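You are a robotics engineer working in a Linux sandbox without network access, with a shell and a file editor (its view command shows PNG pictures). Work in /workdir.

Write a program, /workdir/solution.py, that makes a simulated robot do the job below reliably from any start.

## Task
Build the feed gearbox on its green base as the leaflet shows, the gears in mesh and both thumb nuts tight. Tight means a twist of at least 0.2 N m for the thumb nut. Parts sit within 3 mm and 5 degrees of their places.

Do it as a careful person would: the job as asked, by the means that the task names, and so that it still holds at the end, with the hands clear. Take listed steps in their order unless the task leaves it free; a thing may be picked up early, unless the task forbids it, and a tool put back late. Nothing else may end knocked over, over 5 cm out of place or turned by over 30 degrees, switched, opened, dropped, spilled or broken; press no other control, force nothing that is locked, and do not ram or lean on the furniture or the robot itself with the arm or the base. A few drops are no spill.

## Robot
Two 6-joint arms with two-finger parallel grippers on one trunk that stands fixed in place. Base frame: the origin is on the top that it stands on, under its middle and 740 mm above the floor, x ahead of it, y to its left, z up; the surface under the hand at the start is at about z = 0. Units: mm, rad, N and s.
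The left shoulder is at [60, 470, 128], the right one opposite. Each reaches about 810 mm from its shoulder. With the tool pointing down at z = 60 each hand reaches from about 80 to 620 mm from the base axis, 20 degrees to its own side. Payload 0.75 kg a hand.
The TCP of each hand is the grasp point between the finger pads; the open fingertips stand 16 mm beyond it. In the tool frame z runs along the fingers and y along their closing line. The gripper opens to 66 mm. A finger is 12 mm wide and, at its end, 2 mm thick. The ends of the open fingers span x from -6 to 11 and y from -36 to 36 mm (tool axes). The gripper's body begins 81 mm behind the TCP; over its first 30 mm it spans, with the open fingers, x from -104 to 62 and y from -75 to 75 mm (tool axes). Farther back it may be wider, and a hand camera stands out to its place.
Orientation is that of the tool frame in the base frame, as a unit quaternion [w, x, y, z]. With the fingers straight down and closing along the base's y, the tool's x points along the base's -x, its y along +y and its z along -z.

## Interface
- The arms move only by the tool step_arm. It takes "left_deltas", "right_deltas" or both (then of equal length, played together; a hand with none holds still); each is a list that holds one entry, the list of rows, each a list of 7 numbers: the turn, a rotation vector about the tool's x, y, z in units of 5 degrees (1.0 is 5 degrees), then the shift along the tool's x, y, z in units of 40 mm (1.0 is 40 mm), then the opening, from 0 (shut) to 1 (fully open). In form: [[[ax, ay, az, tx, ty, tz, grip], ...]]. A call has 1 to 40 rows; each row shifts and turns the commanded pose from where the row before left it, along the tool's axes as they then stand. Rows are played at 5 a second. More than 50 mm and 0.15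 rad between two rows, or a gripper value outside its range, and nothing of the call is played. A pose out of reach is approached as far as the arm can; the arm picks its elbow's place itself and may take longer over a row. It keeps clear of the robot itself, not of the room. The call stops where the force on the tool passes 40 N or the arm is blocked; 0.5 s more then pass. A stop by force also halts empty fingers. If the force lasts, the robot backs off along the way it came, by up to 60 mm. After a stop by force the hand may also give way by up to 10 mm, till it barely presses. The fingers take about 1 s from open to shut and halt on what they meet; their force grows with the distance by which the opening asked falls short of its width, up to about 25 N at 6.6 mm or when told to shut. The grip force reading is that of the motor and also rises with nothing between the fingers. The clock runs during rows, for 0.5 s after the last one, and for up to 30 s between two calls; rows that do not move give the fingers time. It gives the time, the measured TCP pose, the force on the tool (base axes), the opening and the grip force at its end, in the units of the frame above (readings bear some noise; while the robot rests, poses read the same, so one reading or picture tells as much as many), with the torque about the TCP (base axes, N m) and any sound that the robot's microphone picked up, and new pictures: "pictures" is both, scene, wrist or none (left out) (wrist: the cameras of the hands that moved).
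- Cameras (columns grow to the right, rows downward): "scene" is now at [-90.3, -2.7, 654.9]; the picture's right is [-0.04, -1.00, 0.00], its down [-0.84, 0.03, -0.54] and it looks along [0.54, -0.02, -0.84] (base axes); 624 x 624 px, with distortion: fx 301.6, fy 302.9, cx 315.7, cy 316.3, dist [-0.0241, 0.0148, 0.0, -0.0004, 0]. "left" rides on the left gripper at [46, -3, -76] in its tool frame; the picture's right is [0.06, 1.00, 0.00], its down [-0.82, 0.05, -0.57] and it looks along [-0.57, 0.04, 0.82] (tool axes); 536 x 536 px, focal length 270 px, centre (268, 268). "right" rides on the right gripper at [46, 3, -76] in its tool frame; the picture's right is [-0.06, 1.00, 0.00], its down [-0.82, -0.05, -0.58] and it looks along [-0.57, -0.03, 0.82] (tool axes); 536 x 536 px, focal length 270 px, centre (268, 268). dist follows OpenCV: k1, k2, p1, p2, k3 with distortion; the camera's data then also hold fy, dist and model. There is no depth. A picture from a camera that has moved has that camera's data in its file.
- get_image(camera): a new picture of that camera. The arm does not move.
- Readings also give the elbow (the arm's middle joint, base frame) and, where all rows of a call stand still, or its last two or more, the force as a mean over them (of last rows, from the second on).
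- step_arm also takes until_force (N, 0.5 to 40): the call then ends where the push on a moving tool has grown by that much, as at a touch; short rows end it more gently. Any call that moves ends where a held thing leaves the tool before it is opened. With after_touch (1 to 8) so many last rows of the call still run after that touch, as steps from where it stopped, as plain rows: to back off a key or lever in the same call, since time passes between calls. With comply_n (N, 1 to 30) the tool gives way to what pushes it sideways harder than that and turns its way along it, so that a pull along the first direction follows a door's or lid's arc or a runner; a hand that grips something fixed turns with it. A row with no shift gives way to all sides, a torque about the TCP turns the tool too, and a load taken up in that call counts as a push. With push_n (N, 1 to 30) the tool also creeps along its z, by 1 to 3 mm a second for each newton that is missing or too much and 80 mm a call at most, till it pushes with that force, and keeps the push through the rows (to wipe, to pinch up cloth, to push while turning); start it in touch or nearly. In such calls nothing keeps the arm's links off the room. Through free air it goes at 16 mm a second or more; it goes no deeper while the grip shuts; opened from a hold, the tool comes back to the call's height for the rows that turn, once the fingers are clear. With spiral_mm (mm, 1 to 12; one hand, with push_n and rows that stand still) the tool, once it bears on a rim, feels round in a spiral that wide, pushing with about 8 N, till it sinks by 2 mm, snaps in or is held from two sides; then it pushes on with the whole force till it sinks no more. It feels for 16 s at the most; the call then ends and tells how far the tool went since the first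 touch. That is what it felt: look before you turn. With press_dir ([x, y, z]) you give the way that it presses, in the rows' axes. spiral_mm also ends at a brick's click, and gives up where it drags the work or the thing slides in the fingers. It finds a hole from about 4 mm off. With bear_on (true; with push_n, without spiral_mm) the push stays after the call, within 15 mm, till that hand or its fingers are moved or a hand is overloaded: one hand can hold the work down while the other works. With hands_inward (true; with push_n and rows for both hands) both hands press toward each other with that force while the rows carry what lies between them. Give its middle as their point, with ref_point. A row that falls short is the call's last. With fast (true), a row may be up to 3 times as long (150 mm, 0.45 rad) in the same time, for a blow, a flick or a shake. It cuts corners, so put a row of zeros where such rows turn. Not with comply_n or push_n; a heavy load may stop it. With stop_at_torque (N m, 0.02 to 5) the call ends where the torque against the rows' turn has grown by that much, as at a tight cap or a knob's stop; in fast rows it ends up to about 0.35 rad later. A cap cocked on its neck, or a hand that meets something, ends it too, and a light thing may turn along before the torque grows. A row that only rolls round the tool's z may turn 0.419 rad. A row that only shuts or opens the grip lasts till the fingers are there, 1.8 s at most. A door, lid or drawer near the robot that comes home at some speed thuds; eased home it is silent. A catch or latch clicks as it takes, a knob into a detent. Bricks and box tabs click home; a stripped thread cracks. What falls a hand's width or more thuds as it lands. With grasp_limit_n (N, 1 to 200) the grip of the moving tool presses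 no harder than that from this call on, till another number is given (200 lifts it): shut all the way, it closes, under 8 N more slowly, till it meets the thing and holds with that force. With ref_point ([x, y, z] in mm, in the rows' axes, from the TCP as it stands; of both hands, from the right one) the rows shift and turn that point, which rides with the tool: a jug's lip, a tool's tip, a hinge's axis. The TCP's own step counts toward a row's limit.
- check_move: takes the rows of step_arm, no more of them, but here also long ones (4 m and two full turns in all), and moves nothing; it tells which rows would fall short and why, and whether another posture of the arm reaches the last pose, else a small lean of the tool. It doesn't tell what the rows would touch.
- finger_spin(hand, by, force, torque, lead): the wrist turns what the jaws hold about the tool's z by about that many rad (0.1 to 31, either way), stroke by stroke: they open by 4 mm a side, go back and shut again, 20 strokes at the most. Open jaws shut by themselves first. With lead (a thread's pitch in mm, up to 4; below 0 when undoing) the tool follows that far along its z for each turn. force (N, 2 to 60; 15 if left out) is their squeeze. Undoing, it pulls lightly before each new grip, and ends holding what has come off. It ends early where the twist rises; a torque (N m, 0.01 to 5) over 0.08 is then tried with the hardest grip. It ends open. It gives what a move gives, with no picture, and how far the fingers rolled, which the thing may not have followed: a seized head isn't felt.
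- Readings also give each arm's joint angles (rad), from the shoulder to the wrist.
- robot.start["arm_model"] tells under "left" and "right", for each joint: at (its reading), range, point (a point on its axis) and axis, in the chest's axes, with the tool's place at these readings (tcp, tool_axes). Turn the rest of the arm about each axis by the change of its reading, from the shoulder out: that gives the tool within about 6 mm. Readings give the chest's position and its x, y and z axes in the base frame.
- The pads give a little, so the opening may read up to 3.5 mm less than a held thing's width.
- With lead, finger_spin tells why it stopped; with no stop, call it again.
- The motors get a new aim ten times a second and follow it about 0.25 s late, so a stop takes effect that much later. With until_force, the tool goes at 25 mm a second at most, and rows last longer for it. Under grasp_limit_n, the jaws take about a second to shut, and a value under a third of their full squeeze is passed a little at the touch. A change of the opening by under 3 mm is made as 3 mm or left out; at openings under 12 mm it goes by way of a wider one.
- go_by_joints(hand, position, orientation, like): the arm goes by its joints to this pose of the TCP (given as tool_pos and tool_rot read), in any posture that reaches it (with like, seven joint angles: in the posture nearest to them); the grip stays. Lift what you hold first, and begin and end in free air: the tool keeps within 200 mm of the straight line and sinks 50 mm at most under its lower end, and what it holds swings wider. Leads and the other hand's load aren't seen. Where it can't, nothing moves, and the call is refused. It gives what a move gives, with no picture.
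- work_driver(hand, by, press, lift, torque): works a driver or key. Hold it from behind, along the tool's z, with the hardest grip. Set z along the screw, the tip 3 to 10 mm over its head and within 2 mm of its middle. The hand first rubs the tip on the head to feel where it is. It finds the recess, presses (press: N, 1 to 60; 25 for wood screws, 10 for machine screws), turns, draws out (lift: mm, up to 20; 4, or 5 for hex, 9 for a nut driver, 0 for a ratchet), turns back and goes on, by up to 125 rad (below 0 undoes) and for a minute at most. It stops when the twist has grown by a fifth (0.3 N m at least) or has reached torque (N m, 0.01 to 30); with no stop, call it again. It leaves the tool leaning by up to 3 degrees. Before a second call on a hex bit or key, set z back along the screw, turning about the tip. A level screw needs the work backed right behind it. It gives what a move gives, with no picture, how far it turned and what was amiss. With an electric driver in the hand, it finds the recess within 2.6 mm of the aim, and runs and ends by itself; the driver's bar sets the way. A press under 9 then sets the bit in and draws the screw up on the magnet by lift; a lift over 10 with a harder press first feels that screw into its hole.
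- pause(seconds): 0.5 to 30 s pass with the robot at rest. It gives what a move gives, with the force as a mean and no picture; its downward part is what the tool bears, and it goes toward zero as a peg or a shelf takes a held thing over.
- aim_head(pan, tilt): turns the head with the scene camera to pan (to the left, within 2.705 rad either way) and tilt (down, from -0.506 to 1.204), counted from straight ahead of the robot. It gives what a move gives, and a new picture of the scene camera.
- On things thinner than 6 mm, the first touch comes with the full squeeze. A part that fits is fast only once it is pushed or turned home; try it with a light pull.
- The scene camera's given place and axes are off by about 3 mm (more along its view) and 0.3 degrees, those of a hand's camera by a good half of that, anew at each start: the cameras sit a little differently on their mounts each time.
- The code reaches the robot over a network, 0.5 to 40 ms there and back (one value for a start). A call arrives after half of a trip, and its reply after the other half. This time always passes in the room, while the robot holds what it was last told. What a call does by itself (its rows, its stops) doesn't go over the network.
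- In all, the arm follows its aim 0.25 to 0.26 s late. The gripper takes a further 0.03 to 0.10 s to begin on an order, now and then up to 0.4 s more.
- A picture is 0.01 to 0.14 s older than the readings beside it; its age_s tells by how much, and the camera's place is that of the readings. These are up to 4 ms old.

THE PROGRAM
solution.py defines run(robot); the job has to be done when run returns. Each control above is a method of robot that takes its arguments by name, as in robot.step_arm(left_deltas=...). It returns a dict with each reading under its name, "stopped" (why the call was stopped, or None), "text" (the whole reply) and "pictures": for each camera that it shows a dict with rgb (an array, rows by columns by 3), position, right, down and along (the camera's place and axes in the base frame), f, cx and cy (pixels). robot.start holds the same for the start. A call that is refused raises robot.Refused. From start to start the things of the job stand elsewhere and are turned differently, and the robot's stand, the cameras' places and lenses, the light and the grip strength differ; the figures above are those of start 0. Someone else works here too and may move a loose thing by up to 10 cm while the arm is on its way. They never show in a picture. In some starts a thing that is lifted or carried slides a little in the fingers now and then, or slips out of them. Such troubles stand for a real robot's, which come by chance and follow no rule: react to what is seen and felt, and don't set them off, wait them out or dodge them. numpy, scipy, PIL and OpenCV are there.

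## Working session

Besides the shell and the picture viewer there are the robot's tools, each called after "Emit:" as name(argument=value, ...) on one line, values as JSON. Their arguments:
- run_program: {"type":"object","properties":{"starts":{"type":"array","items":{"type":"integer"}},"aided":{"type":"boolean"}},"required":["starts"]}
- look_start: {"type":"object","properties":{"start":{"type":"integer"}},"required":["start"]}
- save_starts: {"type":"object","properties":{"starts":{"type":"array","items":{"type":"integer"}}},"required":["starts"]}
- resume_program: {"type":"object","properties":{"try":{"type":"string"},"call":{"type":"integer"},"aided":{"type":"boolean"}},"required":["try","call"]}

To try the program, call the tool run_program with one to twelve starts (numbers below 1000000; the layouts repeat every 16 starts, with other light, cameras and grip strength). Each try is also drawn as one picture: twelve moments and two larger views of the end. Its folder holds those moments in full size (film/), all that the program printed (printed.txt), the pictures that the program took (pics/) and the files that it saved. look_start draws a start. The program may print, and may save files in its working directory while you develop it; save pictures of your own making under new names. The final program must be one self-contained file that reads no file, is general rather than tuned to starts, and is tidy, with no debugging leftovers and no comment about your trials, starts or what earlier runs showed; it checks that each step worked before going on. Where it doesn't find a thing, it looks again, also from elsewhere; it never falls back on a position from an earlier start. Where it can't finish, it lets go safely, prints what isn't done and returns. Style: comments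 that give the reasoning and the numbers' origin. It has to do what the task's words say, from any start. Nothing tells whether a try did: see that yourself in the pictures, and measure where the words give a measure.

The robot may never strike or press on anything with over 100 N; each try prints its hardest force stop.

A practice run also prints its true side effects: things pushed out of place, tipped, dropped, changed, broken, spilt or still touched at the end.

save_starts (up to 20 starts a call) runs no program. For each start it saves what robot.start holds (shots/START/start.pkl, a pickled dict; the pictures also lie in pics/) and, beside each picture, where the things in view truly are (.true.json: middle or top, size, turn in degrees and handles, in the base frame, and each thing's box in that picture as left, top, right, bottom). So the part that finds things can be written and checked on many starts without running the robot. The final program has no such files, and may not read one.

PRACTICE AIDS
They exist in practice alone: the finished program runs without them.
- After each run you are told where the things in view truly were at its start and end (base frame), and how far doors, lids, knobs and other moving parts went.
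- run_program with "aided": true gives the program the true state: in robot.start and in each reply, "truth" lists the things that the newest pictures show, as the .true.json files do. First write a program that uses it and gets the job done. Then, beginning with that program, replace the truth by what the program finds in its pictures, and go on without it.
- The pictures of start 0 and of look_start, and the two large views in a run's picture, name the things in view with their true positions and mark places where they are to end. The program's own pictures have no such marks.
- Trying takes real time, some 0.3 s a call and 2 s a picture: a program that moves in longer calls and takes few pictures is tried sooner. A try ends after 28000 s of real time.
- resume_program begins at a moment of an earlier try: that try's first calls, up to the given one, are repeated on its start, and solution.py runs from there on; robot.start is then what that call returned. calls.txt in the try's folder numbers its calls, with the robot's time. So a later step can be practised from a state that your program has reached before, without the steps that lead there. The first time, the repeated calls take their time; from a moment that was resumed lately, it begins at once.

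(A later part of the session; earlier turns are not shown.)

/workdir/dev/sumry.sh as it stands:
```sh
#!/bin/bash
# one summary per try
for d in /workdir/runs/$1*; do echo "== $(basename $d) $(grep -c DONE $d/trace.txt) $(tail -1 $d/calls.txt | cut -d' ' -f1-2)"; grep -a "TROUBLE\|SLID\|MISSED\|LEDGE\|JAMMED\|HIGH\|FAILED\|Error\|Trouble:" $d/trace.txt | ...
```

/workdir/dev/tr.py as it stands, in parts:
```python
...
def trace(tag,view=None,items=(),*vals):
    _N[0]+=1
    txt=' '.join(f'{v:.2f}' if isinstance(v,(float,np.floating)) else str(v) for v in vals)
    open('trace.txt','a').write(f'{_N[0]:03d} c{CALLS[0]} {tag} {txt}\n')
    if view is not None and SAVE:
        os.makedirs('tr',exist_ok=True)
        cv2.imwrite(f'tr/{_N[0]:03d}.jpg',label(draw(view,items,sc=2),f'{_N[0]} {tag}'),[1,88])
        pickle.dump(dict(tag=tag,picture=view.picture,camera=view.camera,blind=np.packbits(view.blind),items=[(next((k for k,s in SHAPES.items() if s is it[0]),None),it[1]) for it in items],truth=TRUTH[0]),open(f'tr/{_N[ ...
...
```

Emit:
run_program(starts=[37,41,45,46,32,33,34,35], aided=true)

```text
start 37: the program ran to its end; ended at 223 s after 92 calls; force stops 0; side effects: none; picture: runs/021_start37/film.png
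truly, at the start (base frame, mm): gear shaft middle [288.0, 329.0, 38.0], turned -84.0 degrees; flanged bush middle [224.0, 323.0, 30.0], turned -84.0 degrees; gear shaft middle [293.0, 274.0, 38.0], turned -84.0 degrees; flanged bush middle [229.0, 268.0, 30.0], turned -84.0 degrees; gear shaft middle [298.0, 218.0, 38.0], turned -84.0 degrees; flanged bush middle [235.0, 212.0, 30.0], turned -84.0 degrees; small pinion middle [374.0, 204.0, 13.0], turned -109.0 degrees; double gear middle [72.0, -327.0, 13.0], turned -11.0 degrees; spacer collar middle [330.0, -269.0, 17.0], turned 139.0 degrees; output gear middle [75.0, -113.0, 6.0], turned 44.0 degrees; bearing plate middle [377.0, -6.0, 25.0], turned -90.0 degrees; thumb nut middle [448.0, -114.0, 9.0], turned -129.0 degrees; thumb nut middle [418.0, -292.0, 9.0], turned 136.0 degrees; plate rest middle [377.0, -6.0, 10.0], turned -90.0 degrees; gearbox base middle [230.0, 0.0, 35.0], turned -90.0 degrees; leaflet middle [584.0, -52.0, 133.0], turned -90.0 degrees
truly, at the end (base frame, mm): gear shaft middle [230.0, 40.0, 40.0], turned -119.0 degrees; flanged bush middle [223.0, 324.0, 30.0], turned -84.0 degrees; gear shaft middle [289.0, 271.0, 38.0], turned -95.0 degrees; flanged bush middle [229.0, 268.0, 30.0], turned -84.0 degrees; gear shaft middle [230.0, 0.0, 40.0], turned -120.0 degrees; flanged bush middle [235.0, 212.0, 30.0], turned -84.0 degrees; small pinion middle [374.0, 204.0, 13.0], turned -109.0 degrees; double gear middle [72.0, -327.0, 13.0], turned -11.0 degrees; spacer collar middle [330.0, -269.0, 17.0], turned 139.0 degrees; output gear middle [75.0, -113.0, 6.0], turned 44.0 degrees; bearing plate middle [377.0, -6.0, 25.0], turned -90.0 degrees; thumb nut middle [448.0, -114.0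, 9.0], turned -129.0 degrees; thumb nut middle [418.0, -292.0, 9.0], turned 136.0 degrees; shaft board middle [260.0, 271.0, 10.0], turned -84.0 degrees; gear board middle [260.0, -250.0, 5.0], turned -90.0 degrees
Trouble with the shaft: the shaft slipped out of the fingers.
Trouble with the shaft: the shaft was not found.
Trouble with the shaft: the shaft was not found.
Trouble with the shaft: the shaft was not found.
Trouble with the shaft: the shaft was not found.
Trouble with the shaft: the shaft was not found.
Trouble with the shaft: the shaft was not found.
Trouble with the shaft: the shaft was not found.
Trouble with the shaft: the shaft was not found.

start 41: the program ran to its end; ended at 743 s after 222 calls; force stops 0; side effects: none; picture: runs/021_start41/film.png
truly, at the start (base frame, mm): gear shaft middle [173.0, 337.0, 38.0], turned -91.0 degrees; flanged bush middle [109.0, 338.0, 30.0], turned -91.0 degrees; gear shaft middle [172.0, 281.0, 38.0], turned -91.0 degrees; flanged bush middle [108.0, 282.0, 30.0], turned -91.0 degrees; gear shaft middle [171.0, 225.0, 38.0], turned -91.0 degrees; flanged bush middle [107.0, 226.0, 30.0], turned -91.0 degrees; small pinion middle [391.0, -90.0, 13.0], turned -51.0 degrees; double gear middle [187.0, -130.0, 22.0], turned 139.0 degrees; spacer collar middle [436.0, -231.0, 7.0], turned -123.0 degrees; output gear middle [107.0, -261.0, 6.0], turned -5.0 degrees; bearing plate middle [359.0, 68.0, 25.0], turned -69.0 degrees; thumb nut middle [168.0, -276.0, 9.0], turned 13.0 degrees; thumb nut middle [403.0, -154.0, 9.0], turned -46.0 degrees; plate rest middle [359.0, 68.0, 10.0], turned -69.0 degrees; gearbox base middle [230.0, 50.0, 35.0], turned -90.0 degrees; gear board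 middle [269.0, -198.0, 5.0], turned -90.0 degrees
truly, at the end (base frame, mm): gear shaft middle [230.0, 10.0, 40.0], turned -119.0 degrees; flanged bush middle [109.0, 338.0, 30.0], turned -91.0 degrees; gear shaft middle [230.0, 90.0, 40.0], turned -90.0 degrees; flanged bush middle [108.0, 282.0, 30.0], turned -91.0 degrees; gear shaft middle [230.0, 50.0, 40.0], turned -95.0 degrees; flanged bush middle [230.0, 49.0, 59.0], turned -75.0 degrees; small pinion middle [230.0, 90.0, 35.0], turned -23.0 degrees; double gear middle [230.0, 50.0, 35.0], turned 13.0 degrees; output gear middle [230.0, 10.0, 42.0], turned -6.0 degrees; bearing plate middle [230.0, 49.0, 54.0], turned -90.0 degrees; thumb nut middle [168.0, -276.0, 9.0], turned 13.0 degrees; thumb nut middle [403.0, -154.0, 9.0], turned -46.0 degrees; shaft board middle [140.0, 282.0, 10.0], turned -91.0 degrees; gear board middle [269.0, -198.0, 5.0], turned -90.0 degrees
Trouble with the bush: no hand can bring the bush to its place.
Trouble with the bush: no hand can bring the bush to its place.
Trouble with the bush: no hand can bring the bush to its place.
Trouble with the bush: no hand can bring the bush to its place.
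Trouble with the bush: no hand can bring the bush to its place.
Trouble with the bush: no hand can bring the bush to its place.
Trouble with the bush: no hand can bring the bush to its place.
Trouble with the bush: no hand can bring the bush to its place.

start 45: the program ran to its end; ended at 1230 s after 452 calls; force stops 0; side effects: none; picture: runs/021_start45/film.png
truly, at the start (base frame, mm): gear shaft middle [304.0, 386.0, 38.0], turned -89.0 degrees; flanged bush middle [240.0, 385.0, 30.0], turned -89.0 degrees; gear shaft middle [305.0, 330.0, 38.0], turned -89.0 degrees; flanged bush middle [241.0, 329.0, 30.0], turned -89.0 degrees; gear shaft middle [306.0, 274.0, 38.0], turned -89.0 degrees; flanged bush middle [242.0, 273.0, 30.0], turned -89.0 degrees; small pinion middle [401.0, -69.0, 13.0], turned -35.0 degrees; double gear middle [406.0, -211.0, 13.0], turned -22.0 degrees; spacer collar middle [25.0, -230.0, 7.0], turned 92.0 degrees; output gear middle [120.0, -113.0, 6.0], turned -58.0 degrees; bearing plate middle [379.0, 109.0, 25.0], turned -79.0 degrees; thumb nut middle [266.0, -237.0, 19.0], turned -62.0 degrees; thumb nut middle [137.0, -317.0, 9.0], turned 114.0 degrees; gear board middle [270.0, -133.0, 5.0], turned -92.0 degrees; gearbox base middle [230.0, 100.0, 35.0], turned -90.0 degrees; plate rest middle [379.0, 109.0, 10.0], turned -79.0 degrees
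truly, at the end (base frame, mm): flanged bush middle [230.0, 60.0, 59.0], turned -135.0 degrees; gear shaft middle [230.0, 140.0, 40.0], turned -119.0 degrees; flanged bush middle [230.0, 140.0, 59.0], turned -121.0 degrees; flanged bush middle [230.0, 100.0, 59.0], turned -150.0 degrees; small pinion middle [230.0, 140.0, 35.0], turned -51.0 degrees; double gear middle [230.0, 100.0, 35.0], turned 14.0 degrees; output gear middle [230.0, 60.0, 42.0], turned -63.0 degrees; bearing plate middle [230.0, 100.0, 54.0], turned -90.0 degrees; thumb nut middle [230.0, 192.0, 68.0], turned -38.0 degrees; thumb nut middle [230.0, 8.0, 68.0], turned -63.0 degrees; shaft board middle [272.0, 330.0, 10.0], turned -89.0 degrees; gear board middle [270.0, -133.0, 5.0], turned -92.0 degrees; gearbox base middle [230.0, 100.0, 35.0], turned -90.0 degrees; plate rest middle [379.0, 109.0, 10.0], turned -79.0 degrees
Trouble with the nut: the nut slipped out of the fingers.

start 46: the program ran to its end; ended at 403 s after 149 calls; force stops 0; side effects: none; picture: runs/021_start46/film.png
truly, at the start (base frame, mm): gear shaft middle [202.0, 223.0, 38.0], turned -94.0 degrees; flanged bush middle [138.0, 226.0, 30.0], turned -94.0 degrees; gear shaft middle [198.0, 167.0, 38.0], turned -94.0 degrees; flanged bush middle [134.0, 171.0, 30.0], turned -94.0 degrees; gear shaft middle [195.0, 111.0, 38.0], turned -94.0 degrees; flanged bush middle [131.0, 115.0, 30.0], turned -94.0 degrees; small pinion middle [473.0, -302.0, 13.0], turned -167.0 degrees; double gear middle [315.0, -353.0, 23.0], turned 49.0 degrees; spacer collar middle [375.0, -266.0, 7.0], turned -129.0 degrees; output gear middle [10.0, -169.0, 6.0], turned -125.0 degrees; bearing plate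 middle [352.0, -63.0, 25.0], turned -112.0 degrees; thumb nut middle [193.0, -474.0, 9.0], turned 73.0 degrees; thumb nut middle [387.0, -326.0, 9.0], turned 178.0 degrees; plate rest middle [352.0, -63.0, 10.0], turned -112.0 degrees; gearbox base middle [230.0, -100.0, 35.0], turned -90.0 degrees; gear board middle [260.0, -350.0, 5.0], turned -90.0 degrees
truly, at the end (base frame, mm): gear shaft middle [230.0, -140.0, 40.0], turned -180.0 degrees; flanged bush middle [137.0, 227.0, 30.0], turned -93.0 degrees; gear shaft middle [230.0, -60.0, 40.0], turned -111.0 degrees; flanged bush middle [134.0, 171.0, 30.0], turned -93.0 degrees; gear shaft middle [230.0, -100.0, 40.0], turned -104.0 degrees; flanged bush middle [131.0, 115.0, 30.0], turned -93.0 degrees; small pinion middle [230.0, -60.0, 35.0], turned -90.0 degrees; double gear middle [230.0, -100.0, 35.0], turned 91.0 degrees; spacer collar middle [230.0, -140.0, 29.0], turned -83.0 degrees; output gear middle [10.0, -169.0, 6.0], turned -125.0 degrees; bearing plate middle [352.0, -63.0, 25.0], turned -112.0 degrees; thumb nut middle [193.0, -474.0, 9.0], turned 73.0 degrees; thumb nut middle [387.0, -326.0, 9.0], turned 178.0 degrees; gear board middle [260.0, -350.0, 5.0], turned -90.0 degrees; shaft board middle [166.0, 169.0, 10.0], turned -93.0 degrees; gearbox base middle [230.0, -100.0, 35.0], turned -90.0 degrees
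Trouble with the output gear: the right hand has no clear way.
Trouble with the output gear: the right hand has no clear way.
Trouble with the output gear: the right hand has no clear way.
Trouble with the output gear: the right hand has no clear way.
Trouble with the output gear: the right hand has no clear way.
Trouble with the output gear: the right hand has no clear way.
Trouble with the output gear: the right hand has no clear way.
Trouble with the output gear: the right hand has no clear way.

start 32: the program ran to its end; ended at 1187 s after 450 calls; force stops 0; side effects: none; picture: runs/021_start32/film.png
truly, at the start (base frame, mm): gear shaft middle [275.0, 387.0, 38.0], turned -94.0 degrees; flanged bush middle [212.0, 392.0, 30.0], turned -94.0 degrees; gear shaft middle [271.0, 331.0, 38.0], turned -94.0 degrees; flanged bush middle [207.0, 336.0, 30.0], turned -94.0 degrees; gear shaft middle [267.0, 275.0, 38.0], turned -94.0 degrees; flanged bush middle [203.0, 280.0, 30.0], turned -94.0 degrees; small pinion middle [436.0, -158.0, 13.0], turned 101.0 degrees; double gear middle [312.0, -93.0, 13.0], turned 164.0 degrees; spacer collar middle [338.0, 18.0, 7.0], turned -95.0 degrees; output gear middle [76.0, -319.0, 6.0], turned 130.0 degrees; bearing plate middle [244.0, 114.0, 25.0], turned -93.0 degrees; thumb nut middle [381.0, -122.0, 9.0], turned 14.0 degrees; thumb nut middle [315.0, -220.0, 9.0], turned 147.0 degrees; leaflet middle [473.0, 192.0, 133.0], turned -89.0 degrees; plate rest middle [244.0, 114.0, 10.0], turned -93.0 degrees; gear board middle [160.0, -150.0, 5.0], turned -90.0 degrees
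truly, at the end (base frame, mm): gear shaft middle [130.0, 59.0, 40.0], turned -166.0 degrees; flanged bush middle [130.0, 59.0, 59.0], turned -135.0 degrees; gear shaft middle [130.0, 140.0, 40.0], turned -135.0 degrees; flanged bush middle [130.0, 140.0, 59.0], turned -121.0 degrees; gear shaft middle [130.0, 100.0, 40.0], turned -138.0 degrees; flanged bush middle [130.0, 100.0, 59.0], turned -120.0 degrees; double gear middle [130.0, 100.0, 35.0], turned -168.0 degrees; output gear middle [130.0, 59.0, 42.0], turned 131.0 degrees; bearing plate middle [130.0, 99.0, 54.0], turned -90.0 degrees; thumb nut middle [130.0, 192.0, 68.0], turned 140.0 degrees; thumb nut middle [130.0, 8.0, 68.0], turned -143.0 degrees; shaft board middle [239.0, 334.0, 10.0], turned -94.0 degrees; leaflet middle [473.0, 192.0, 133.0], turned -89.0 degrees; gear board middle [160.0, -150.0, 5.0], turned -90.0 degrees; plate rest middle [244.0, 114.0, 10.0], turned -93.0 degrees

start 33: the program ran to its end; ended at 248 s after 95 calls; force stops 0; side effects: none; picture: runs/021_start33/film.png
truly, at the start (base frame, mm): gear shaft middle [120.0, 312.0, 38.0], turned -63.0 degrees; flanged bush middle [63.0, 282.0, 30.0], turned -63.0 degrees; gear shaft middle [146.0, 262.0, 38.0], turned -63.0 degrees; flanged bush middle [89.0, 232.0, 30.0], turned -63.0 degrees; gear shaft middle [172.0, 212.0, 38.0], turned -63.0 degrees; flanged bush middle [115.0, 183.0, 30.0], turned -63.0 degrees; small pinion middle [315.0, -76.0, 13.0], turned 118.0 degrees; double gear middle [87.0, -241.0, 13.0], turned 165.0 degrees; spacer collar middle [201.0, -403.0, 7.0], turned -177.0 degrees; output gear middle [384.0, -289.0, 6.0], turned 33.0 degrees; bearing plate middle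 [359.0, 88.0, 25.0], turned -113.0 degrees; thumb nut middle [281.0, -209.0, 19.0], turned 171.0 degrees; thumb nut middle [246.0, -318.0, 19.0], turned -70.0 degrees; plate rest middle [359.0, 88.0, 10.0], turned -113.0 degrees; gear board middle [271.0, -253.0, 5.0], turned -92.0 degrees; gearbox base middle [230.0, 0.0, 35.0], turned -90.0 degrees
truly, at the end (base frame, mm): gear shaft middle [230.0, 40.0, 40.0], turned -62.0 degrees; flanged bush middle [63.0, 282.0, 30.0], turned -62.0 degrees; gear shaft middle [145.0, 262.0, 38.0], turned -64.0 degrees; flanged bush middle [89.0, 233.0, 30.0], turned -62.0 degrees; gear shaft middle [230.0, 0.0, 40.0], turned -62.0 degrees; flanged bush middle [115.0, 183.0, 30.0], turned -62.0 degrees; small pinion middle [315.0, -76.0, 13.0], turned 118.0 degrees; double gear middle [87.0, -241.0, 13.0], turned 165.0 degrees; spacer collar middle [201.0, -403.0, 7.0], turned -177.0 degrees; output gear middle [384.0, -289.0, 6.0], turned 33.0 degrees; bearing plate middle [359.0, 88.0, 25.0], turned -113.0 degrees; thumb nut middle [281.0, -209.0, 19.0], turned 171.0 degrees; thumb nut middle [246.0, -318.0, 19.0], turned -70.0 degrees; gear board middle [271.0, -253.0, 5.0], turned -92.0 degrees; shaft board middle [117.0, 248.0, 10.0], turned -62.0 degrees; plate rest middle [359.0, 88.0, 10.0], turned -113.0 degrees
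Trouble with the shaft: the shaft slipped out of the fingers.
Trouble with the shaft: the shaft was not found.
Trouble with the shaft: the shaft was not found.
Trouble with the shaft: the shaft was not found.
Trouble with the shaft: the shaft was not found.
Trouble with the shaft: the shaft was not found.
Trouble with the shaft: the shaft was not found.
Trouble with the shaft: the shaft was not found.
Trouble with the shaft: the shaft was not found.

start 34: the program ran to its end; ended at 1023 s after 376 calls; force stops 0; side effects: none; picture: runs/021_start34/film.png
truly, at the start (base frame, mm): gear shaft middle [354.0, 368.0, 38.0], turned -125.0 degrees; flanged bush middle [302.0, 405.0, 30.0], turned -125.0 degrees; gear shaft middle [322.0, 323.0, 38.0], turned -125.0 degrees; flanged bush middle [269.0, 360.0, 30.0], turned -125.0 degrees; gear shaft middle [289.0, 277.0, 38.0], turned -125.0 degrees; flanged bush middle [237.0, 314.0, 30.0], turned -125.0 degrees; small pinion middle [161.0, -291.0, 13.0], turned 157.0 degrees; double gear middle [219.0, -125.0, 23.0], turned 91.0 degrees; spacer collar middle [401.0, -142.0, 7.0], turned -88.0 degrees; output gear middle [274.0, -350.0, 6.0], turned -134.0 degrees; bearing plate middle [344.0, 99.0, 25.0], turned -109.0 degrees; thumb nut middle [293.0, -158.0, 19.0], turned 174.0 degrees; thumb nut middle [93.0, 25.0, 9.0], turned 27.0 degrees; gear board middle [281.0, -154.0, 5.0], turned -94.0 degrees; shaft board middle [296.0, 341.0, 10.0], turned -125.0 degrees; plate rest middle [344.0, 99.0, 10.0], turned -109.0 degrees
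truly, at the end (base frame, mm): flanged bush middle [230.0, 60.0, 59.0], turned -165.0 degrees; gear shaft middle [230.0, 140.0, 40.0], turned -151.0 degrees; flanged bush middle [230.0, 140.0, 59.0], turned -165.0 degrees; flanged bush middle [230.0, 100.0, 59.0], turned -164.0 degrees; double gear middle [230.0, 100.0, 35.0], turned 115.0 degrees; output gear middle [230.0, 60.0, 42.0], turned -89.0 degrees; bearing plate middle [230.0, 100.0, 54.0], turned -90.0 degrees; thumb nut middle [232.0, 190.0, 85.0], turned -132.0 degrees; thumb nut middle [230.0, 192.0, 68.0], turned 157.0 degrees; shaft board middle [295.0, 341.0, 10.0], turned -125.0 degrees; gear board middle [281.0, -154.0, 5.0], turned -94.0 degrees; gearbox base middle [230.0, 100.0, 35.0], turned -90.0 degrees; plate rest middle [344.0, 99.0, 10.0], turned -109.0 degrees
Trouble with the nut: the nut slipped out of the fingers.
Trouble with the nut: the nut has come off its stud.
Trouble with the nut: the nut has come off its stud.
Trouble with the nut: the nut can't be made out in the fingers.
Trouble with the nut: the nut was not found.
Trouble with the nut: the nut was not found.
Trouble with the nut: the nut was not found.
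Trouble with the nut: the nut was not found.

start 35: the program ran to its end; ended at 1141 s after 430 calls; force stops 0; side effects: gb base was pushed out of place; picture: runs/021_start35/film.png
truly, at the start (base frame, mm): gear shaft middle [267.0, 330.0, 38.0], turned -59.0 degrees; flanged bush middle [212.0, 297.0, 30.0], turned -59.0 degrees; gear shaft middle [296.0, 282.0, 38.0], turned -59.0 degrees; flanged bush middle [241.0, 249.0, 30.0], turned -59.0 degrees; gear shaft middle [325.0, 234.0, 38.0], turned -59.0 degrees; flanged bush middle [270.0, 201.0, 30.0], turned -59.0 degrees; small pinion middle [140.0, -341.0, 13.0], turned 128.0 degrees; double gear middle [409.0, -342.0, 13.0], turned 121.0 degrees; spacer collar middle [288.0, -288.0, 17.0], turned -6.0 degrees; output gear middle [111.0, -239.0, 6.0], turned 67.0 degrees; bearing plate middle [336.0, -12.0, 25.0], turned -83.0 degrees; thumb nut middle [322.0, -151.0, 19.0], turned 85.0 degrees; thumb nut middle [420.0, -101.0, 9.0], turned -92.0 degrees; gear board middle [256.0, -250.0, 5.0], turned -91.0 degrees; shaft board middle [269.0, 266.0, 10.0], turned -59.0 degrees; plate rest middle [336.0, -12.0, 10.0], turned -83.0 degrees
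truly, at the end (base frame, mm): gear shaft middle [245.0, 22.0, 40.0], turned -98.0 degrees; flanged bush middle [245.0, 22.0, 59.0], turned -68.0 degrees; gear shaft middle [258.0, 102.0, 40.0], turned -28.0 degrees; flanged bush middle [258.0, 101.0, 59.0], turned -2.0 degrees; gear shaft middle [252.0, 62.0, 40.0], turned -99.0 degrees; flanged bush middle [252.0, 61.0, 59.0], turned -101.0 degrees; small pinion middle [258.0, 102.0, 35.0], turned 117.0 degrees; double gear middle [251.0, 61.0, 35.0], turned 159.0 degrees; output gear middle [245.0, 22.0, 42.0], turned 38.0 degrees; bearing plate middle [252.0, 62.0, 54.0], turned -99.0 degrees; thumb nut middle [266.0, 153.0, 68.0], turned 111.0 degrees; thumb nut middle [34.0, -219.0, 14.0], turned 74.0 degrees; shaft board middle [270.0, 275.0, 10.0], turned -57.0 degrees; gear board middle [256.0, -250.0, 5.0], turned -91.0 degrees
Trouble with the nut: the base is not where it was.
Trouble with the nut: the nut has come off its stud.
Trouble with the nut: the nut was not found.
Trouble with the nut: the nut was not found.
Trouble with the nut: the nut was not found.
Trouble with the nut: the nut was not found.
Trouble with the nut: the nut was not found.
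Trouble with the nut: the nut was not found.
```

```bash
cd /workdir; dev/sumry.sh 021 140 5; f(){ sed 's/  */ /g' runs/021_start$1/trace.txt | cut -c1-150; }; echo; f 34 | grep -n "" | awk -F: '$1>=188' | cut -d: -f2- | grep -v register | head -70
```

```text
== 021_start32 1 450 1186.9
== 021_start33 0 95 247.8
025 c36 HIGH 
033 c47 TROUBLE the shaft slipped out of the fingers
055 c81 TROUBLE the shaft was not found
057 c83 TROUBLE the shaft was not found
059 c85 TROUBLE the shaft was not found
== 021_start34 0 376 1022.7
025 c33 HIGH 
184 c230 MISSED 
202 c250 TROUBLE the nut slipped out of the fingers
238 c308 TROUBLE the nut has come off its stud
249 c327 TROUBLE the nut has come off its stud
== 021_start35 0 430 1141.2
266 c353 register FAILED 0.12 53 [-0.38 1.61 0.94 0.12 0.04 -0.07]
267 c353 TROUBLE the base is not where it was
287 c386 hold nut 0.30 0.60 SLID [ 2.55 0.09 -2.11 0.38 -21.34 0.81] 26.50 T[0, 0, 1] tilt 40
290 c386 MISSED 
298 c392 hold nut 0.34 0.60 SLID [-1.31 0.07 5.53 -0.02 -0.26 -0.03] 26.50 T[1, 2, 6] tilt 32
== 021_start37 0 92 222.9
031 c43 TROUBLE the shaft slipped out of the fingers
053 c78 TROUBLE the shaft was not found
055 c80 TROUBLE the shaft was not found
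057 c82 TROUBLE the shaft was not found
059 c84 TROUBLE the shaft was not found
== 021_start41 0 222 743.1
157 c208 TROUBLE no hand can bring the bush to its place
159 c210 TROUBLE no hand can bring the bush to its place
161 c212 TROUBLE no hand can bring the bush to its place
163 c214 TROUBLE no hand can bring the bush to its place
165 c216 TROUBLE no hand can bring the bush to its place
== 021_start45 1 452 1230.3
060 c85 hold double gear 0.04 0.80 SLID [ 1.54 -0.34 4.21 0.44 -0.48 0.41] 31.00 T[-1, 4, 0] tilt 0
066 c95 MISSED 
091 c121 MISSED 
183 c237 LEDGE 
222 c291 hold nut 0.11 0.71 SLID [-2.77 -0.77 -0.45 -0.08 -2.09 3.25] 26.60 T[-2, 6, -1] tilt 0
== 021_start46 0 149 403.5
054 c68 HIGH 
110 c135 TROUBLE the right hand has no clear way
112 c137 TROUBLE the right hand has no clear way
114 c139 TROUBLE the right hand has no clear way
116 c141 TROUBLE the right hand has no clear way

188 c233 hold bush 0.70 0.70 [-0.1 -0.16 0.49 -0.18 1.29 0.04] 22.80 T[-8, -4, -1] tilt 1
190 c235 above [ 0.91 -0.6 27.91] 0.10 [0.2 0.3 1.8]
191 c236 sink 17 r2.2 [ 0.83 0.49 17.38] 0.35 [ 0.8 -0.6 0.8]
192 c237 sink 12 r0.0 [ 0.48 0.33 11.4 ] 0.15 [-0.2 0.7 1.1]
193 c238 sink 2 r1.0 [ 0.63 -0.25 1.66] 0.37 [ 0.8 -0.6 1.4]
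194 c239 sink -4 r0.0 [ 1.04 -0.43 0.03] 0.51 [ 0.7 -0.6 9.8]
196 c241 released 0.91 71 [ 0.1 -0.25 0.32] T[-8, -4, -1] tilt 0
197 c243 survey [('nut', [300, -155]), ('nut', [100, 28])]
198 c244 examine nut nut 0.69 117 shaft 0.15 174 [100.08 29.56 1.92] 0.81 T[-7, -5, -1] tilt 0
199 c245 examine nut nut 0.69 116 [100.07 29.52 1.83] 0.67 T[-7, -5, -1] tilt 0
200 c248 closed 26.90 [-0.48 -0.68 1.82]
201 c249 hold nut 0.64 0.64 [-0.3 -0.04 0.97 -0.08 0.18 0.53] 26.90 T[-7, -5, -1] tilt 1
202 c250 TROUBLE the nut slipped out of the fingers
203 c255 survey [('nut', [300, -155]), ('nut', [154, 74])]
204 c256 examine nut nut 0.66 108 shaft 0.16 140 [154.73 75.62 -1.18] 0.10 T[-8, -5, 2] tilt 180
205 c257 examine nut nut 0.55 110 [154.97 75.35 -2.15] 0.24 T[-8, -4, 3] tilt 180
206 c261 closed 26.30 [ 0.13 0.78 -1.05]
207 c262 hold nut 0.58 0.58 [-0.61 0.09 1.02 -0.03 -0.25 0.01] 26.50 T[-8, -4, 3] tilt 180
208 c263 hold nut 0.47 0.47 [-0.62 0.06 0.85 -0.02 -0.06 0.01] 26.50 T[-8, -3, 3] tilt 180
210 c264 hold nut 0.53 0.53 [-0.46 0.13 0.72 -0.02 0.02 0.02] 26.50 T[-8, -2, 3] tilt 180
212 c266 above [ 0.26 0.19 12.48] 0.12 [-0.4 -0.8 1.5]
213 c267 sink 3 r1.0 [-0.43 -0.58 3.44] 0.21 [ 0.8 0.7 10.5]
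214 c267 hold nut 0.52 0.52 [0.43 0.06 1.22 0.05 0.04 0.03] 26.20 T[-8, -3, 3] tilt 180
216 c267 nut on [ 0.57 -0.51 3.09] 0.14 [ 0.8 0.7 10.5]
217 c268 stroke 3.90 0.09 [237.76 195.71 87.11] 26.20 None
219 c270 nut seen 0.56 [ 0.48 -0.43 2.11] False T[-8, -3, 3] tilt 180
220 c276 stroke 3.90 0.07 [240.07 196.66 83.85] 26.50 None
222 c278 nut seen 0.51 [ 0.76 -0.46 1.6 ] False T[-8, -3, 3] tilt 180
223 c283 stroke 3.90 0.14 [238.37 195.85 82.52] 26.70 None
225 c285 nut seen 0.50 [ 1.19 -0.51 0.8 ] False T[-8, -3, 3] tilt 180
226 c290 stroke 3.90 0.13 [238.05 195.44 80.92] 26.20 None
228 c292 nut seen 0.51 [ 1.36 -0.18 0.14] False T[-8, -3, 3] tilt 180
229 c296 stroke 3.90 0.17 [239.05 196.25 82.15] 27.00 None
231 c298 nut seen 0.61 [ 0.96 -0.49 -0.35] False T[-8, -3, 2] tilt 180
232 c300 stroke 3.90 0.14 [238.45 195.74 81.62] 26.20 None
234 c302 nut seen 0.51 [ 1.09 -0.14 -1.06] False T[-8, -3, 2] tilt 180
235 c306 stroke 3.90 0.11 [237.86 195.52 80.29] 26.70 None
237 c308 nut seen 0.36 [ 0.68 -0.22 1.96] False T[-8, -3, -1] tilt 180
238 c308 TROUBLE the nut has come off its stud
240 c312 released 0.65 108 [ 1.01 -0.16 -1.4 ] T[-8, -3, 2] tilt 180
241 c312 AGAIN 
242 c318 closed 26.50 [ 0.11 0.52 -0.57]
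243 c319 stroke 3.90 0.15 [239.36 196.43 81.14] 26.50 None
245 c321 nut seen 0.42 [ 1.38 -0.39 2.27] False T[-8, -3, -2] tilt 180
246 c325 stroke 3.90 0.11 [239.32 196.38 84.59] 26.20 None
248 c327 nut seen 0.12 [ 0.15 -0.46 1.6 ] False T[-8, -4, -2] tilt 180
249 c327 TROUBLE the nut has come off its stud
251 c331 released 0.60 107 [ 1.1 0.06 -2.17] T[-8, -3, 1] tilt 180
252 c333 survey [('nut', [300, -155])]
253 c334 examine nut nut 0.69 109 shaft 0.12 135 [ 298.26 -155.85 10.94] 0.45 T[-5, -2, 0] tilt 0
254 c335 examine nut nut 0.69 111 [ 298.27 -155.49 10.66] 0.76 T[-5, -2, 0] tilt 0
255 c338 closed 26.30 [ 0.56 -0.48 -0.02]
256 c339 hold nut 0.69 0.69 [ 0.25 -0.31 0.57 -0.11 -0.13 -0.05] 26.30 T[-5, -1, 0] tilt 0
257 c340 hold nut 0.68 0.68 [ 0.17 -0.21 0.62 0.04 0.04 -0.02] 26.50 T[-6, -4, -2] tilt 1
258 c346 survey [('nut', [125, 26])]
259 c347 examine nut nut 0.76 107 [128.03 26.44 1.33] 0.68 T[-8, -4, -1] tilt 0
260 c348 examine nut nut 0.76 110 [128.34 26.54 1.24] 1.16 T[-8, -4, -1] tilt 0
261 c353 closed 26.50 [ 0.36 -0.18 0.92]
262 c354 hold nut 0.67 0.67 [-0.16 -0.09 -0.63 -0.05 -0.46 0.02] 26.50 T[-8, -4, -2] tilt 0
263 c355 hold nut 0.63 0.63 [-0.02 -0.01 -0.68 0.16 -0.29 0.02] 26.50 T[-8, -3, -2] tilt 2
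265 c356 hold nut 0.68 0.68 [-0.08 0.01 -0.61 0.1 -0.51 0.02] 26.50 T[-8, -3, -2] tilt 2
267 c362 above [ 0.89 -0.79 12.85] 0.27 [-7.1 2.9 19.4]
268 c363 sink 3 r1.0 [3.36 1.5 6.38] 0.71 [-5.2 3.8 24.1]
269 c363 hold nut 0.18 0.18 [-0.2 -0.15 -0.26 0.04 -0.24 0.04] 24.40 T[-10, -1, -7] tilt 180
270 c363 TROUBLE the nut can't be made out in the fingers
272 c368 released 0.30 109 [ 1.08 -0.2 -0.61] T[-8, -2, -1] tilt 180
273 c370 survey []
274 c370 TROUBLE the nut was not found
275 c372 survey []
276 c372 TROUBLE the nut was not found
```

```bash
cd /workdir; f(){ sed 's/  */ /g' runs/021_start$1/trace.txt | cut -c1-140; }; f 35 | awk '$1>=250 && $1<=330' | grep -v "register 0\|stroke" | head -48; echo; f 45 | grep -a -B5 -A4 "TROUBLE"; f 33 | grep -a -B4 "slipped";  f 37 | grep -a -B4 "slipped"
```

```text
250 c328 twist 0.19 [236.87 101.28 82.19] 23.10
251 c329 twist 0.16 [237.37 101.37 82.21] 22.70
253 c331 nut seen 0.70 [ 1.1 -0.19 1.25] False T[0, -1, -1] tilt 0
255 c336 twist 0.05 [215.49 90.28 83.91] 0.00
256 c337 twist 0.11 [215.2 91.18 84. ] 0.00
257 c338 twist 0.08 [215.19 90.58 83.7 ] 0.00
258 c339 twist 0.06 [214.91 91.29 83.88] 0.00
260 c341 nut seen 0.69 [ 0.61 -0.2 0.69] False T[0, -2, 0] tilt 0
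262 c348 twist 0.23 [239.1 110.35 82.58] 0.00
263 c349 twist 0.19 [239.51 110.75 82.67] 0.00
264 c350 twist 0.16 [240.11 111.05 82.58] 0.00
265 c351 twist 0.14 [240.32 111.45 82.57] 0.00
266 c353 register FAILED 0.12 53 [-0.38 1.61 0.94 0.12 0.04 -0.07]
267 c353 TROUBLE the base is not where it was
269 c357 released 0.20 88 [-0.76 0.03 6.6 ] T[11, 62, -7] tilt 0
270 c359 survey [('nut', [417, -100])]
271 c360 examine nut nut 0.69 110 shaft 0.13 129 [419.29 -98.46 1.8 ] 1.16 T[1, -2, -1] tilt 0
272 c361 examine nut nut 0.68 110 [419.36 -98.78 2.21] 1.15 T[1, -2, -2] tilt 0
273 c364 closed 26.50 [0.41 0.91 1.25]
274 c365 hold nut 0.71 0.71 [ 0.3 0.32 -0.28 0.17 -0.62 -0.08] 26.50 T[0, -2, -2] tilt 0
275 c366 hold nut 0.70 0.70 [ 0.2 0.24 0.03 0.22 -0.58 -0.06] 26.50 T[1, -1, 0] tilt 2
276 c372 survey [('nut', [124, 25])]
277 c373 examine nut nut 0.75 109 [124.95 27.29 0.73] 0.88 T[0, -3, 0] tilt 0
278 c374 examine nut nut 0.75 110 [125.02 27.48 0.55] 1.31 T[0, -4, 0] tilt 0
279 c377 closed 26.50 [ 0.32 -0.63 0.67]
280 c378 hold nut 0.69 0.69 [-0.15 -0.08 0.37 -0.13 -0.45 0.02] 26.50 T[1, -3, 0] tilt 0
281 c379 hold nut 0.55 0.55 [-0.16 -0.21 0.28 -0.25 -0.22 0.04] 26.50 T[1, -2, -1] tilt 2
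283 c380 hold nut 0.55 0.55 [-0.22 -0.08 0.32 -0.05 0.06 0.02] 26.50 T[0, -2, -1] tilt 1
285 c385 above [ 0.17 -0.52 13.65] 0.23 [-1.4 0. 5.7]
286 c386 sink 3 r1.0 [ 3.8 -0.85 5.04] 0.52 [ 0.2 -1.4 8.7]
287 c386 hold nut 0.30 0.60 SLID [ 2.55 0.09 -2.11 0.38 -21.34 0.81] 26.50 T[0, 0, 1] tilt 40
289 c386 nut on [ 3.08 -0.65 8.73] 20.98 [ 0.2 -1.4 8.7]
290 c386 MISSED 
291 c387 sink 25 r0.0 [-3.77 -1.16 18.51] 1.51 [-0.2 -0.3 -4.2]
292 c388 hold nut 0.62 0.62 [0.16 0.06 0.09 0.09 0.05 0.44] 26.50 T[1, 1, 0] tilt 22
294 c389 hold nut 0.58 0.58 [ 0.04 -0.02 0.12 0.06 0.23 0.27] 26.50 T[1, 0, 0] tilt 22
296 c391 above [ 0.26 0.05 13. ] 0.14 [ 0.9 -0.2 4.6]
297 c392 sink 3 r1.6 [ 4.47 -0. 10.23] 1.18 [-0.9 1.5 9.4]
298 c392 hold nut 0.34 0.60 SLID [-1.31 0.07 5.53 -0.02 -0.26 -0.03] 26.50 T[1, 2, 6] tilt 32
300 c392 nut on [ 5.22 -0.48 4.6 ] 0.69 [-0.9 1.5 9.4]
301 c392 MISSED 
302 c393 sink 25 r0.0 [-0.2 -0.4 22.19] 0.49 [-0.2 0.5 -3.4]
303 c394 hold nut 0.55 0.55 [-0.38 0. -0.2 0.04 0.03 0.17] 26.50 T[2, 1, 6] tilt 32
305 c395 hold nut 0.59 0.59 [-0.26 0.16 -0.32 0.05 -0.09 0.35] 26.50 T[2, 1, 7] tilt 32
307 c397 above [ 0.2 0.45 11.73] 0.11 [-0.6 0.6 1.4]
308 c398 sink 3 r2.1999999999999997 [1.77 0.74 6.2 ] 0.52 [-1.7 1.8 4.7]
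309 c398 hold nut 0.65 0.65 [-0.1 0.03 -0.06 0.04 -0.34 0.2 ] 26.50 T[1, 2, 6] tilt 32
311 c398 nut on [1.92 0.37 5.52] 0.39 [-1.7 1.8 4.7]

258 c356 survey [('nut', [136, -320])]
259 c357 examine nut nut 0.74 108 shaft 0.11 134 [ 133.62 -322.61 1.26] 0.64 T[3, 6, -1] tilt 0
260 c358 examine nut nut 0.69 111 [ 133.54 -322.29 1.33] 0.51 T[3, 5, -1] tilt 0
261 c361 closed 26.60 [-0.07 -0.28 0.55]
262 c362 hold nut 0.75 0.75 [-0.15 -0.16 0.13 0.26 -0.3 0. ] 26.60 T[3, 5, -1] tilt 0
263 c363 TROUBLE the nut slipped out of the fingers
264 c369 register 0.84 114 [-2.74 0.35 -1.47 -0.19 0.01 -0.48]
265 c369 released 0.18 110 [ 0.44 1.48 -1.45] T[0, 189, 2] tilt 0
266 c372 survey [('nut', [158, -256])]
267 c373 examine nut nut 0.69 108 shaft -0.02 110 [ 156.91 -257.47 1.29] 0.68 T[2, 6, -1] tilt 0
029 c41 survey [('shaft', [120, 311]), ('shaft', [146, 262]), ('nut', [283, -209]), ('nut', [247, -317]), ('nut', [273, -561])]
030 c42 examine shaft shaft 0.82 90 [146.46 262.57 3.92] 0.51 T[0, -1, 1] tilt 0
031 c43 examine shaft shaft 0.81 92 [146.22 262.34 3.47] 0.35 T[0, -1, 1] tilt 0
032 c46 closed 10.80 [-0.01 -0.25 -0. ]
033 c47 TROUBLE the shaft slipped out of the fingers
027 c37 survey [('shaft', [287, 324]), ('shaft', [292, 268]), ('nut', [415, -298]), ('nut', [445, -120]), ('nut', [266, -561])]
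028 c38 examine shaft shaft 0.71 98 [293.71 267.52 3.82] 0.65 T[0, 6, 1] tilt 0
029 c39 examine shaft shaft 0.70 104 [293.47 267.74 3.76] 0.46 T[0, 6, 1] tilt 0
030 c42 closed 10.70 [ 0.02 -0.71 1.15]
031 c43 TROUBLE the shaft slipped out of the fingers
```

View /workdir/runs/021_start35/film.png

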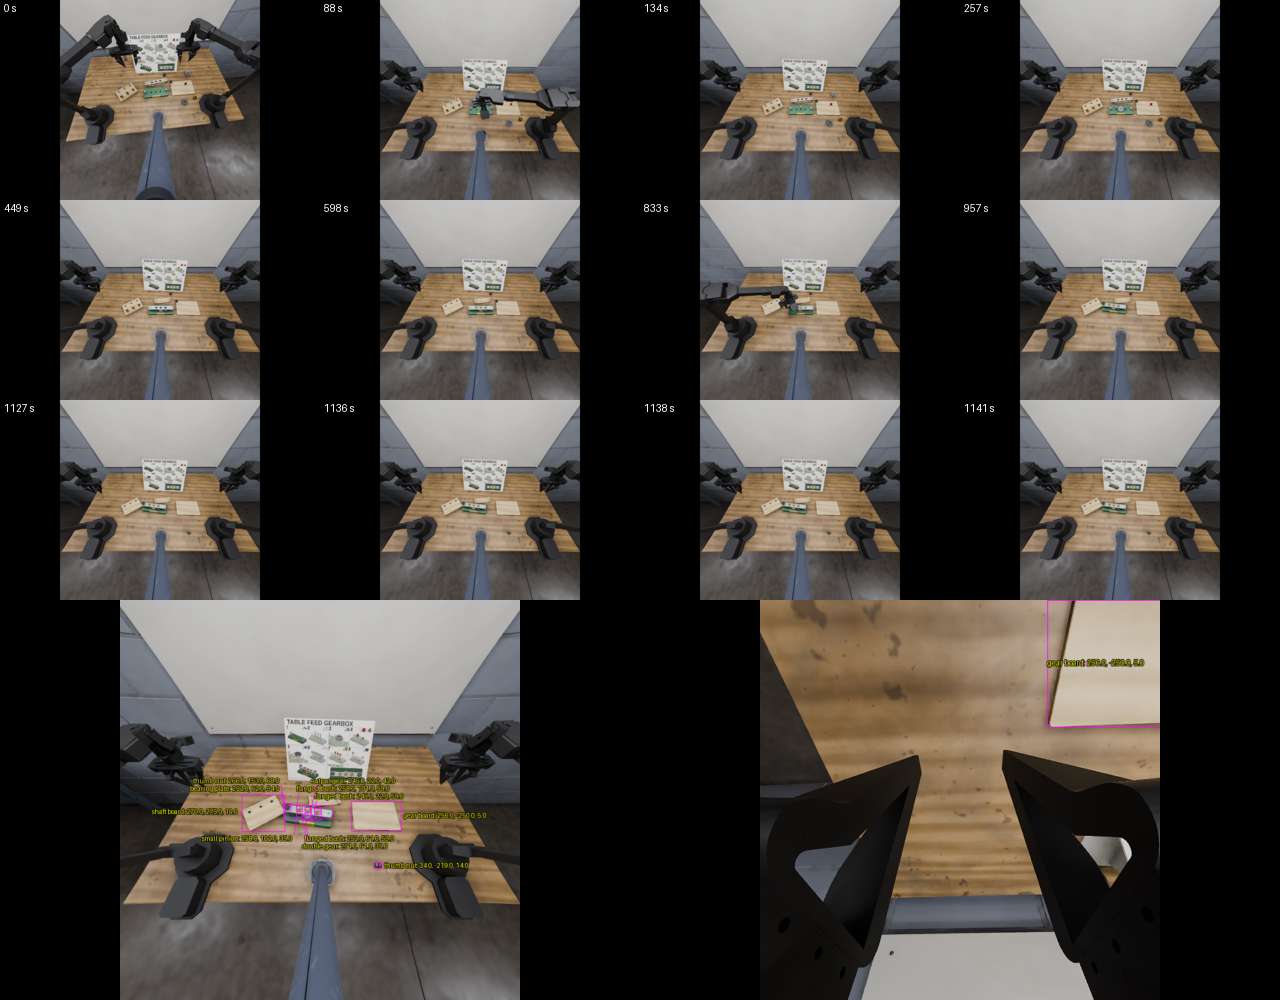

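```bash
cd /workdir; f(){ sed 's/  */ /g' runs/021_start$1/trace.txt | cut -c1-140; }; f 35 | awk '$1>=200 && $1<=266' | grep -v "register 0" | awk '/twist/{printf "%s(%s) ", $4,$NF; next} {print}'; f 35 | awk '$1>=244 && $1<=262' | grep register
```

```text
200 c257 sink 3 r1.0 [0.51 0.08 8.22] 0.46 [-1. 5.3 9.9]
201 c257 hold nut 0.67 0.67 [ 0.27 -0.14 0.29 -0.01 -0.81 0.08] 26.50 T[0, -2, -1] tilt 0
203 c257 nut on [ 0.7 -0.32 8.46] 0.20 [-1. 5.3 9.9]
204 c258 stroke 3.90 0.05 [231.25 95.28 87.38] 26.50 None
206 c260 nut seen 0.70 [ 0.69 -0.34 7.82] False T[0, -1, -1] tilt 0
207 c264 stroke 3.90 0.08 [230.27 94.89 88.56] 27.20 None
209 c266 nut seen 0.66 [ 0.63 -0.37 7.1 ] False T[0, -2, -2] tilt 0
210 c270 stroke 3.90 0.05 [230.16 94.68 86.96] 26.50 None
212 c272 nut seen 0.65 [ 0.65 -0.49 6.13] False T[0, -1, -1] tilt 0
213 c276 stroke 3.90 0.07 [231.17 95.18 87.36] 26.50 None
215 c278 nut seen 0.62 [ 0.73 -0.43 5.52] False T[0, -2, -1] tilt 0
216 c282 stroke 3.90 0.08 [230.76 94.97 86.17] 27.20 None
218 c284 nut seen 0.66 [ 0.99 -0.35 5.01] False T[0, -1, -1] tilt 0
219 c289 stroke 3.90 0.00 [230.36 94.58 86.35] 26.50 None
221 c291 nut seen 0.64 [ 1. -0.42 4.24] False T[0, -2, -2] tilt 0
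222 c295 stroke 3.90 0.07 [231.07 95.27 85.25] 27.20 None
224 c297 nut seen 0.70 [ 1.04 -0.44 3.39] False T[0, -2, -1] tilt 0
225 c299 stroke 3.90 0.09 [230.15 94.66 83.55] 26.50 None
227 c301 nut seen 0.72 [ 1.09 -0.5 2.64] False T[0, -1, -1] tilt 0
228 c304 stroke 3.90 0.09 [230.35 94.46 83.65] 27.00 None
230 c306 nut seen 0.65 [ 1.18 -0.28 1.91] False T[0, -1, -1] tilt 0
231 c309 stroke 3.90 -0.17 [229.87 95.08 82.01] 26.50 stopped in row 31 (left hand): the torque grew by the amount asked; the commanded pose
0.37(26.50) 0.37(26.60) 0.35(26.70) 0.34(26.90) 0.27(26.90) 0.13(26.90) 0.16(26.60) 0.19(26.50) 0.20(26.20) 0.29(26.00) 0.26(26.00) 0.27(26.00) 0.23(25.90) 0.27(25.30) 0.09(24.60) 0.04(24.10) 0.12(23.70) 0.17(23.50) 0.19(23.10) 0.16(22.70) 253 c331 nut seen 0.70 [ 1.1 -0.19 1.25] False T[0, -1, -1] tilt 0
254 c335 stroke 3.90 -0.09 [215.69 90.27 83.91] 0.00 stopped in row 14 (left hand): the held thing left the tool; the commanded pose is now 
0.05(0.00) 0.11(0.00) 0.08(0.00) 0.06(0.00) 260 c341 nut seen 0.69 [ 0.61 -0.2 0.69] False T[0, -2, 0] tilt 0
261 c347 stroke 3.90 0.24 [238.89 109.94 82.69] 0.00 None
0.23(0.00) 0.19(0.00) 0.16(0.00) 0.14(0.00) 266 c353 register FAILED 0.12 53 [-0.38 1.61 0.94 0.12 0.04 -0.07]
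252 c331 register 0.79 65 [-0.08 -0.15 -0.17 0.02 0.04 -0.05]
259 c341 register 0.78 78 [ 3.62 -0.54 0.03 0.1 0.02 -1.39]
```

```bash
cd /workdir; python3 - <<'E'
import glob,re,numpy as np
for d in sorted(glob.glob('runs/018*')+glob.glob('runs/020*')+glob.glob('runs/021*')):
    L=[re.sub(' +',' ',l.strip()) for l in open(d+'/trace.txt')]
    free=[];i=0
    while i<len(L):
        l=L[i]
        if 'survey' in l: free=[]
        if ' stroke ' in l:
            t=float(l.split()[4]); tw=[]
            p0=np.array(re.search(r'\[(.*?)\]',l)[1].split(),float)
            while i+1<len(L) and ' twist ' in L[i+1]:
                i+=1; tw.append(float(L[i].split()[3])); p=np.array(re.search(r'\[(.*?)\]',L[i])[1].split(),float)
            if tw: print(d[5:8],d[14:],'free %.2f..%.2f'%(min(free or [0]),max(free or [0])),'end %.2f'%t,re.search(r'row (\d+)',l)[1] if 'row' in l else '-','|',' '.join('%.0f'%(100*x) for x in tw),'| drift',(p-p0).round(1))
            else: free.append(t)
        i+=1
E
grep -l finger_spin dev/* /tmp/*.py runs/*/calls.txt 2>/dev/null | head
```

```text
018 0 free 0.04..0.13 end -0.31 29 | 24 34 37 41 | drift [0.2 0.5 0. ]
018 0 free 0.07..0.12 end -0.27 4 | 31 31 27 24 19 15 14 18 29 37 35 39 | drift [-0.2 -0.1  0.1]
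018 0 free 0.07..0.12 end -0.16 4 | 40 45 | drift [ 0.  -0.1  0. ]
018 1 free 0.08..0.15 end -0.34 30 | 35 37 40 | drift [ 0.2  0.1 -0.1]
018 2 free 0.05..0.15 end -0.21 33 | 30 40 44 | drift [ 0. -0. -0.]
018 2 free 0.06..0.16 end -0.21 31 | 41 40 | drift [0.1 0.4 0. ]
018 3 free 0.04..0.10 end -0.32 36 | 23 38 38 | drift [ 0.   0.2 -0. ]
018 7 free 0.04..0.15 end -0.29 30 | 30 40 38 | drift [ 0.1  0.3 -0. ]
020 10 free 0.09..0.15 end -0.23 36 | 36 37 40 | drift [ 0.4  0.3 -0.1]
020 10 free 0.05..0.12 end -0.24 31 | 34 42 | drift [0. 0. 0.]
020 11 free 0.02..0.11 end -0.26 35 | 33 40 41 | drift [-0.2 -0.3 -0. ]
020 11 free 0.03..0.12 end -0.37 35 | 18 37 41 | drift [-0.2 -0.  -0.1]
020 12 free 0.02..0.14 end -0.31 30 | 30 36 51 | drift [0.1 0.1 0.1]
020 12 free 0.08..0.13 end -0.31 31 | 33 35 42 | drift [-0.1 -0.   0.1]
020 13 free 0.07..0.17 end -0.17 30 | 38 44 | drift [ 0.1 -0.   0. ]
020 13 free 0.07..0.16 end -0.23 34 | 39 45 | drift [-0.3 -0.2  0. ]
020 14 free 0.09..0.15 end -0.31 34 | 29 33 35 40 | drift [-0.9 -0.5 -0.1]
020 14 free 0.06..0.15 end -0.31 34 | 28 33 39 41 | drift [-1.  -0.2 -0.1]
020 15 free 0.05..0.15 end -0.24 36 | 32 38 38 | drift [ 0.3  0.2 -0.1]
020 15 free 0.08..0.14 end -0.33 34 | 30 40 43 | drift [ 0.  -0.1  0.1]
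020 5 free 0.00..0.00 end -0.15 32 | 24 34 39 46 | drift [-0.1  0.1  0. ]
020 5 free 0.04..0.15 end -0.17 29 | 32 38 42 | drift [-0.1 -0.1  0. ]
021 32 free 0.02..0.10 end -0.29 34 | 36 36 40 | drift [0.5 0.5 0. ]
021 32 free 0.06..0.14 end -0.25 6 | 28 28 36 32 36 32 16 22 13 20 30 39 35 37 10 32 3 13 18 19 | drift [-4.9 -5.8 -0.8]
021 32 free 0.06..0.14 end -0.04 5 | 20 41 48 | drift [ 0.  -1.2 -0.2]
021 35 free 0.00..0.09 end -0.17 31 | 37 37 35 34 27 13 16 19 20 29 26 27 23 27 9 4 12 17 19 16 | drift [7.5 6.3 0.2]
021 35 free 0.00..0.09 end -0.09 14 | 5 11 8 6 | drift [-0.8  1.  -0. ]
021 35 free 0.00..0.09 end 0.24 - | 23 19 16 14 | drift [ 1.4  1.5 -0.1]
021 35 free 0.00..0.00 end -0.05 19 | 2 13 5 7 | drift [-1.7  0.3 -0. ]
021 45 free 0.05..0.15 end -0.26 31 | 34 34 43 | drift [-0.   0.3  0. ]
021 45 free 0.08..0.14 end -0.28 32 | 31 36 39 | drift [ 0.1 -0.1 -0.1]
runs/014_start7/calls.txt
```

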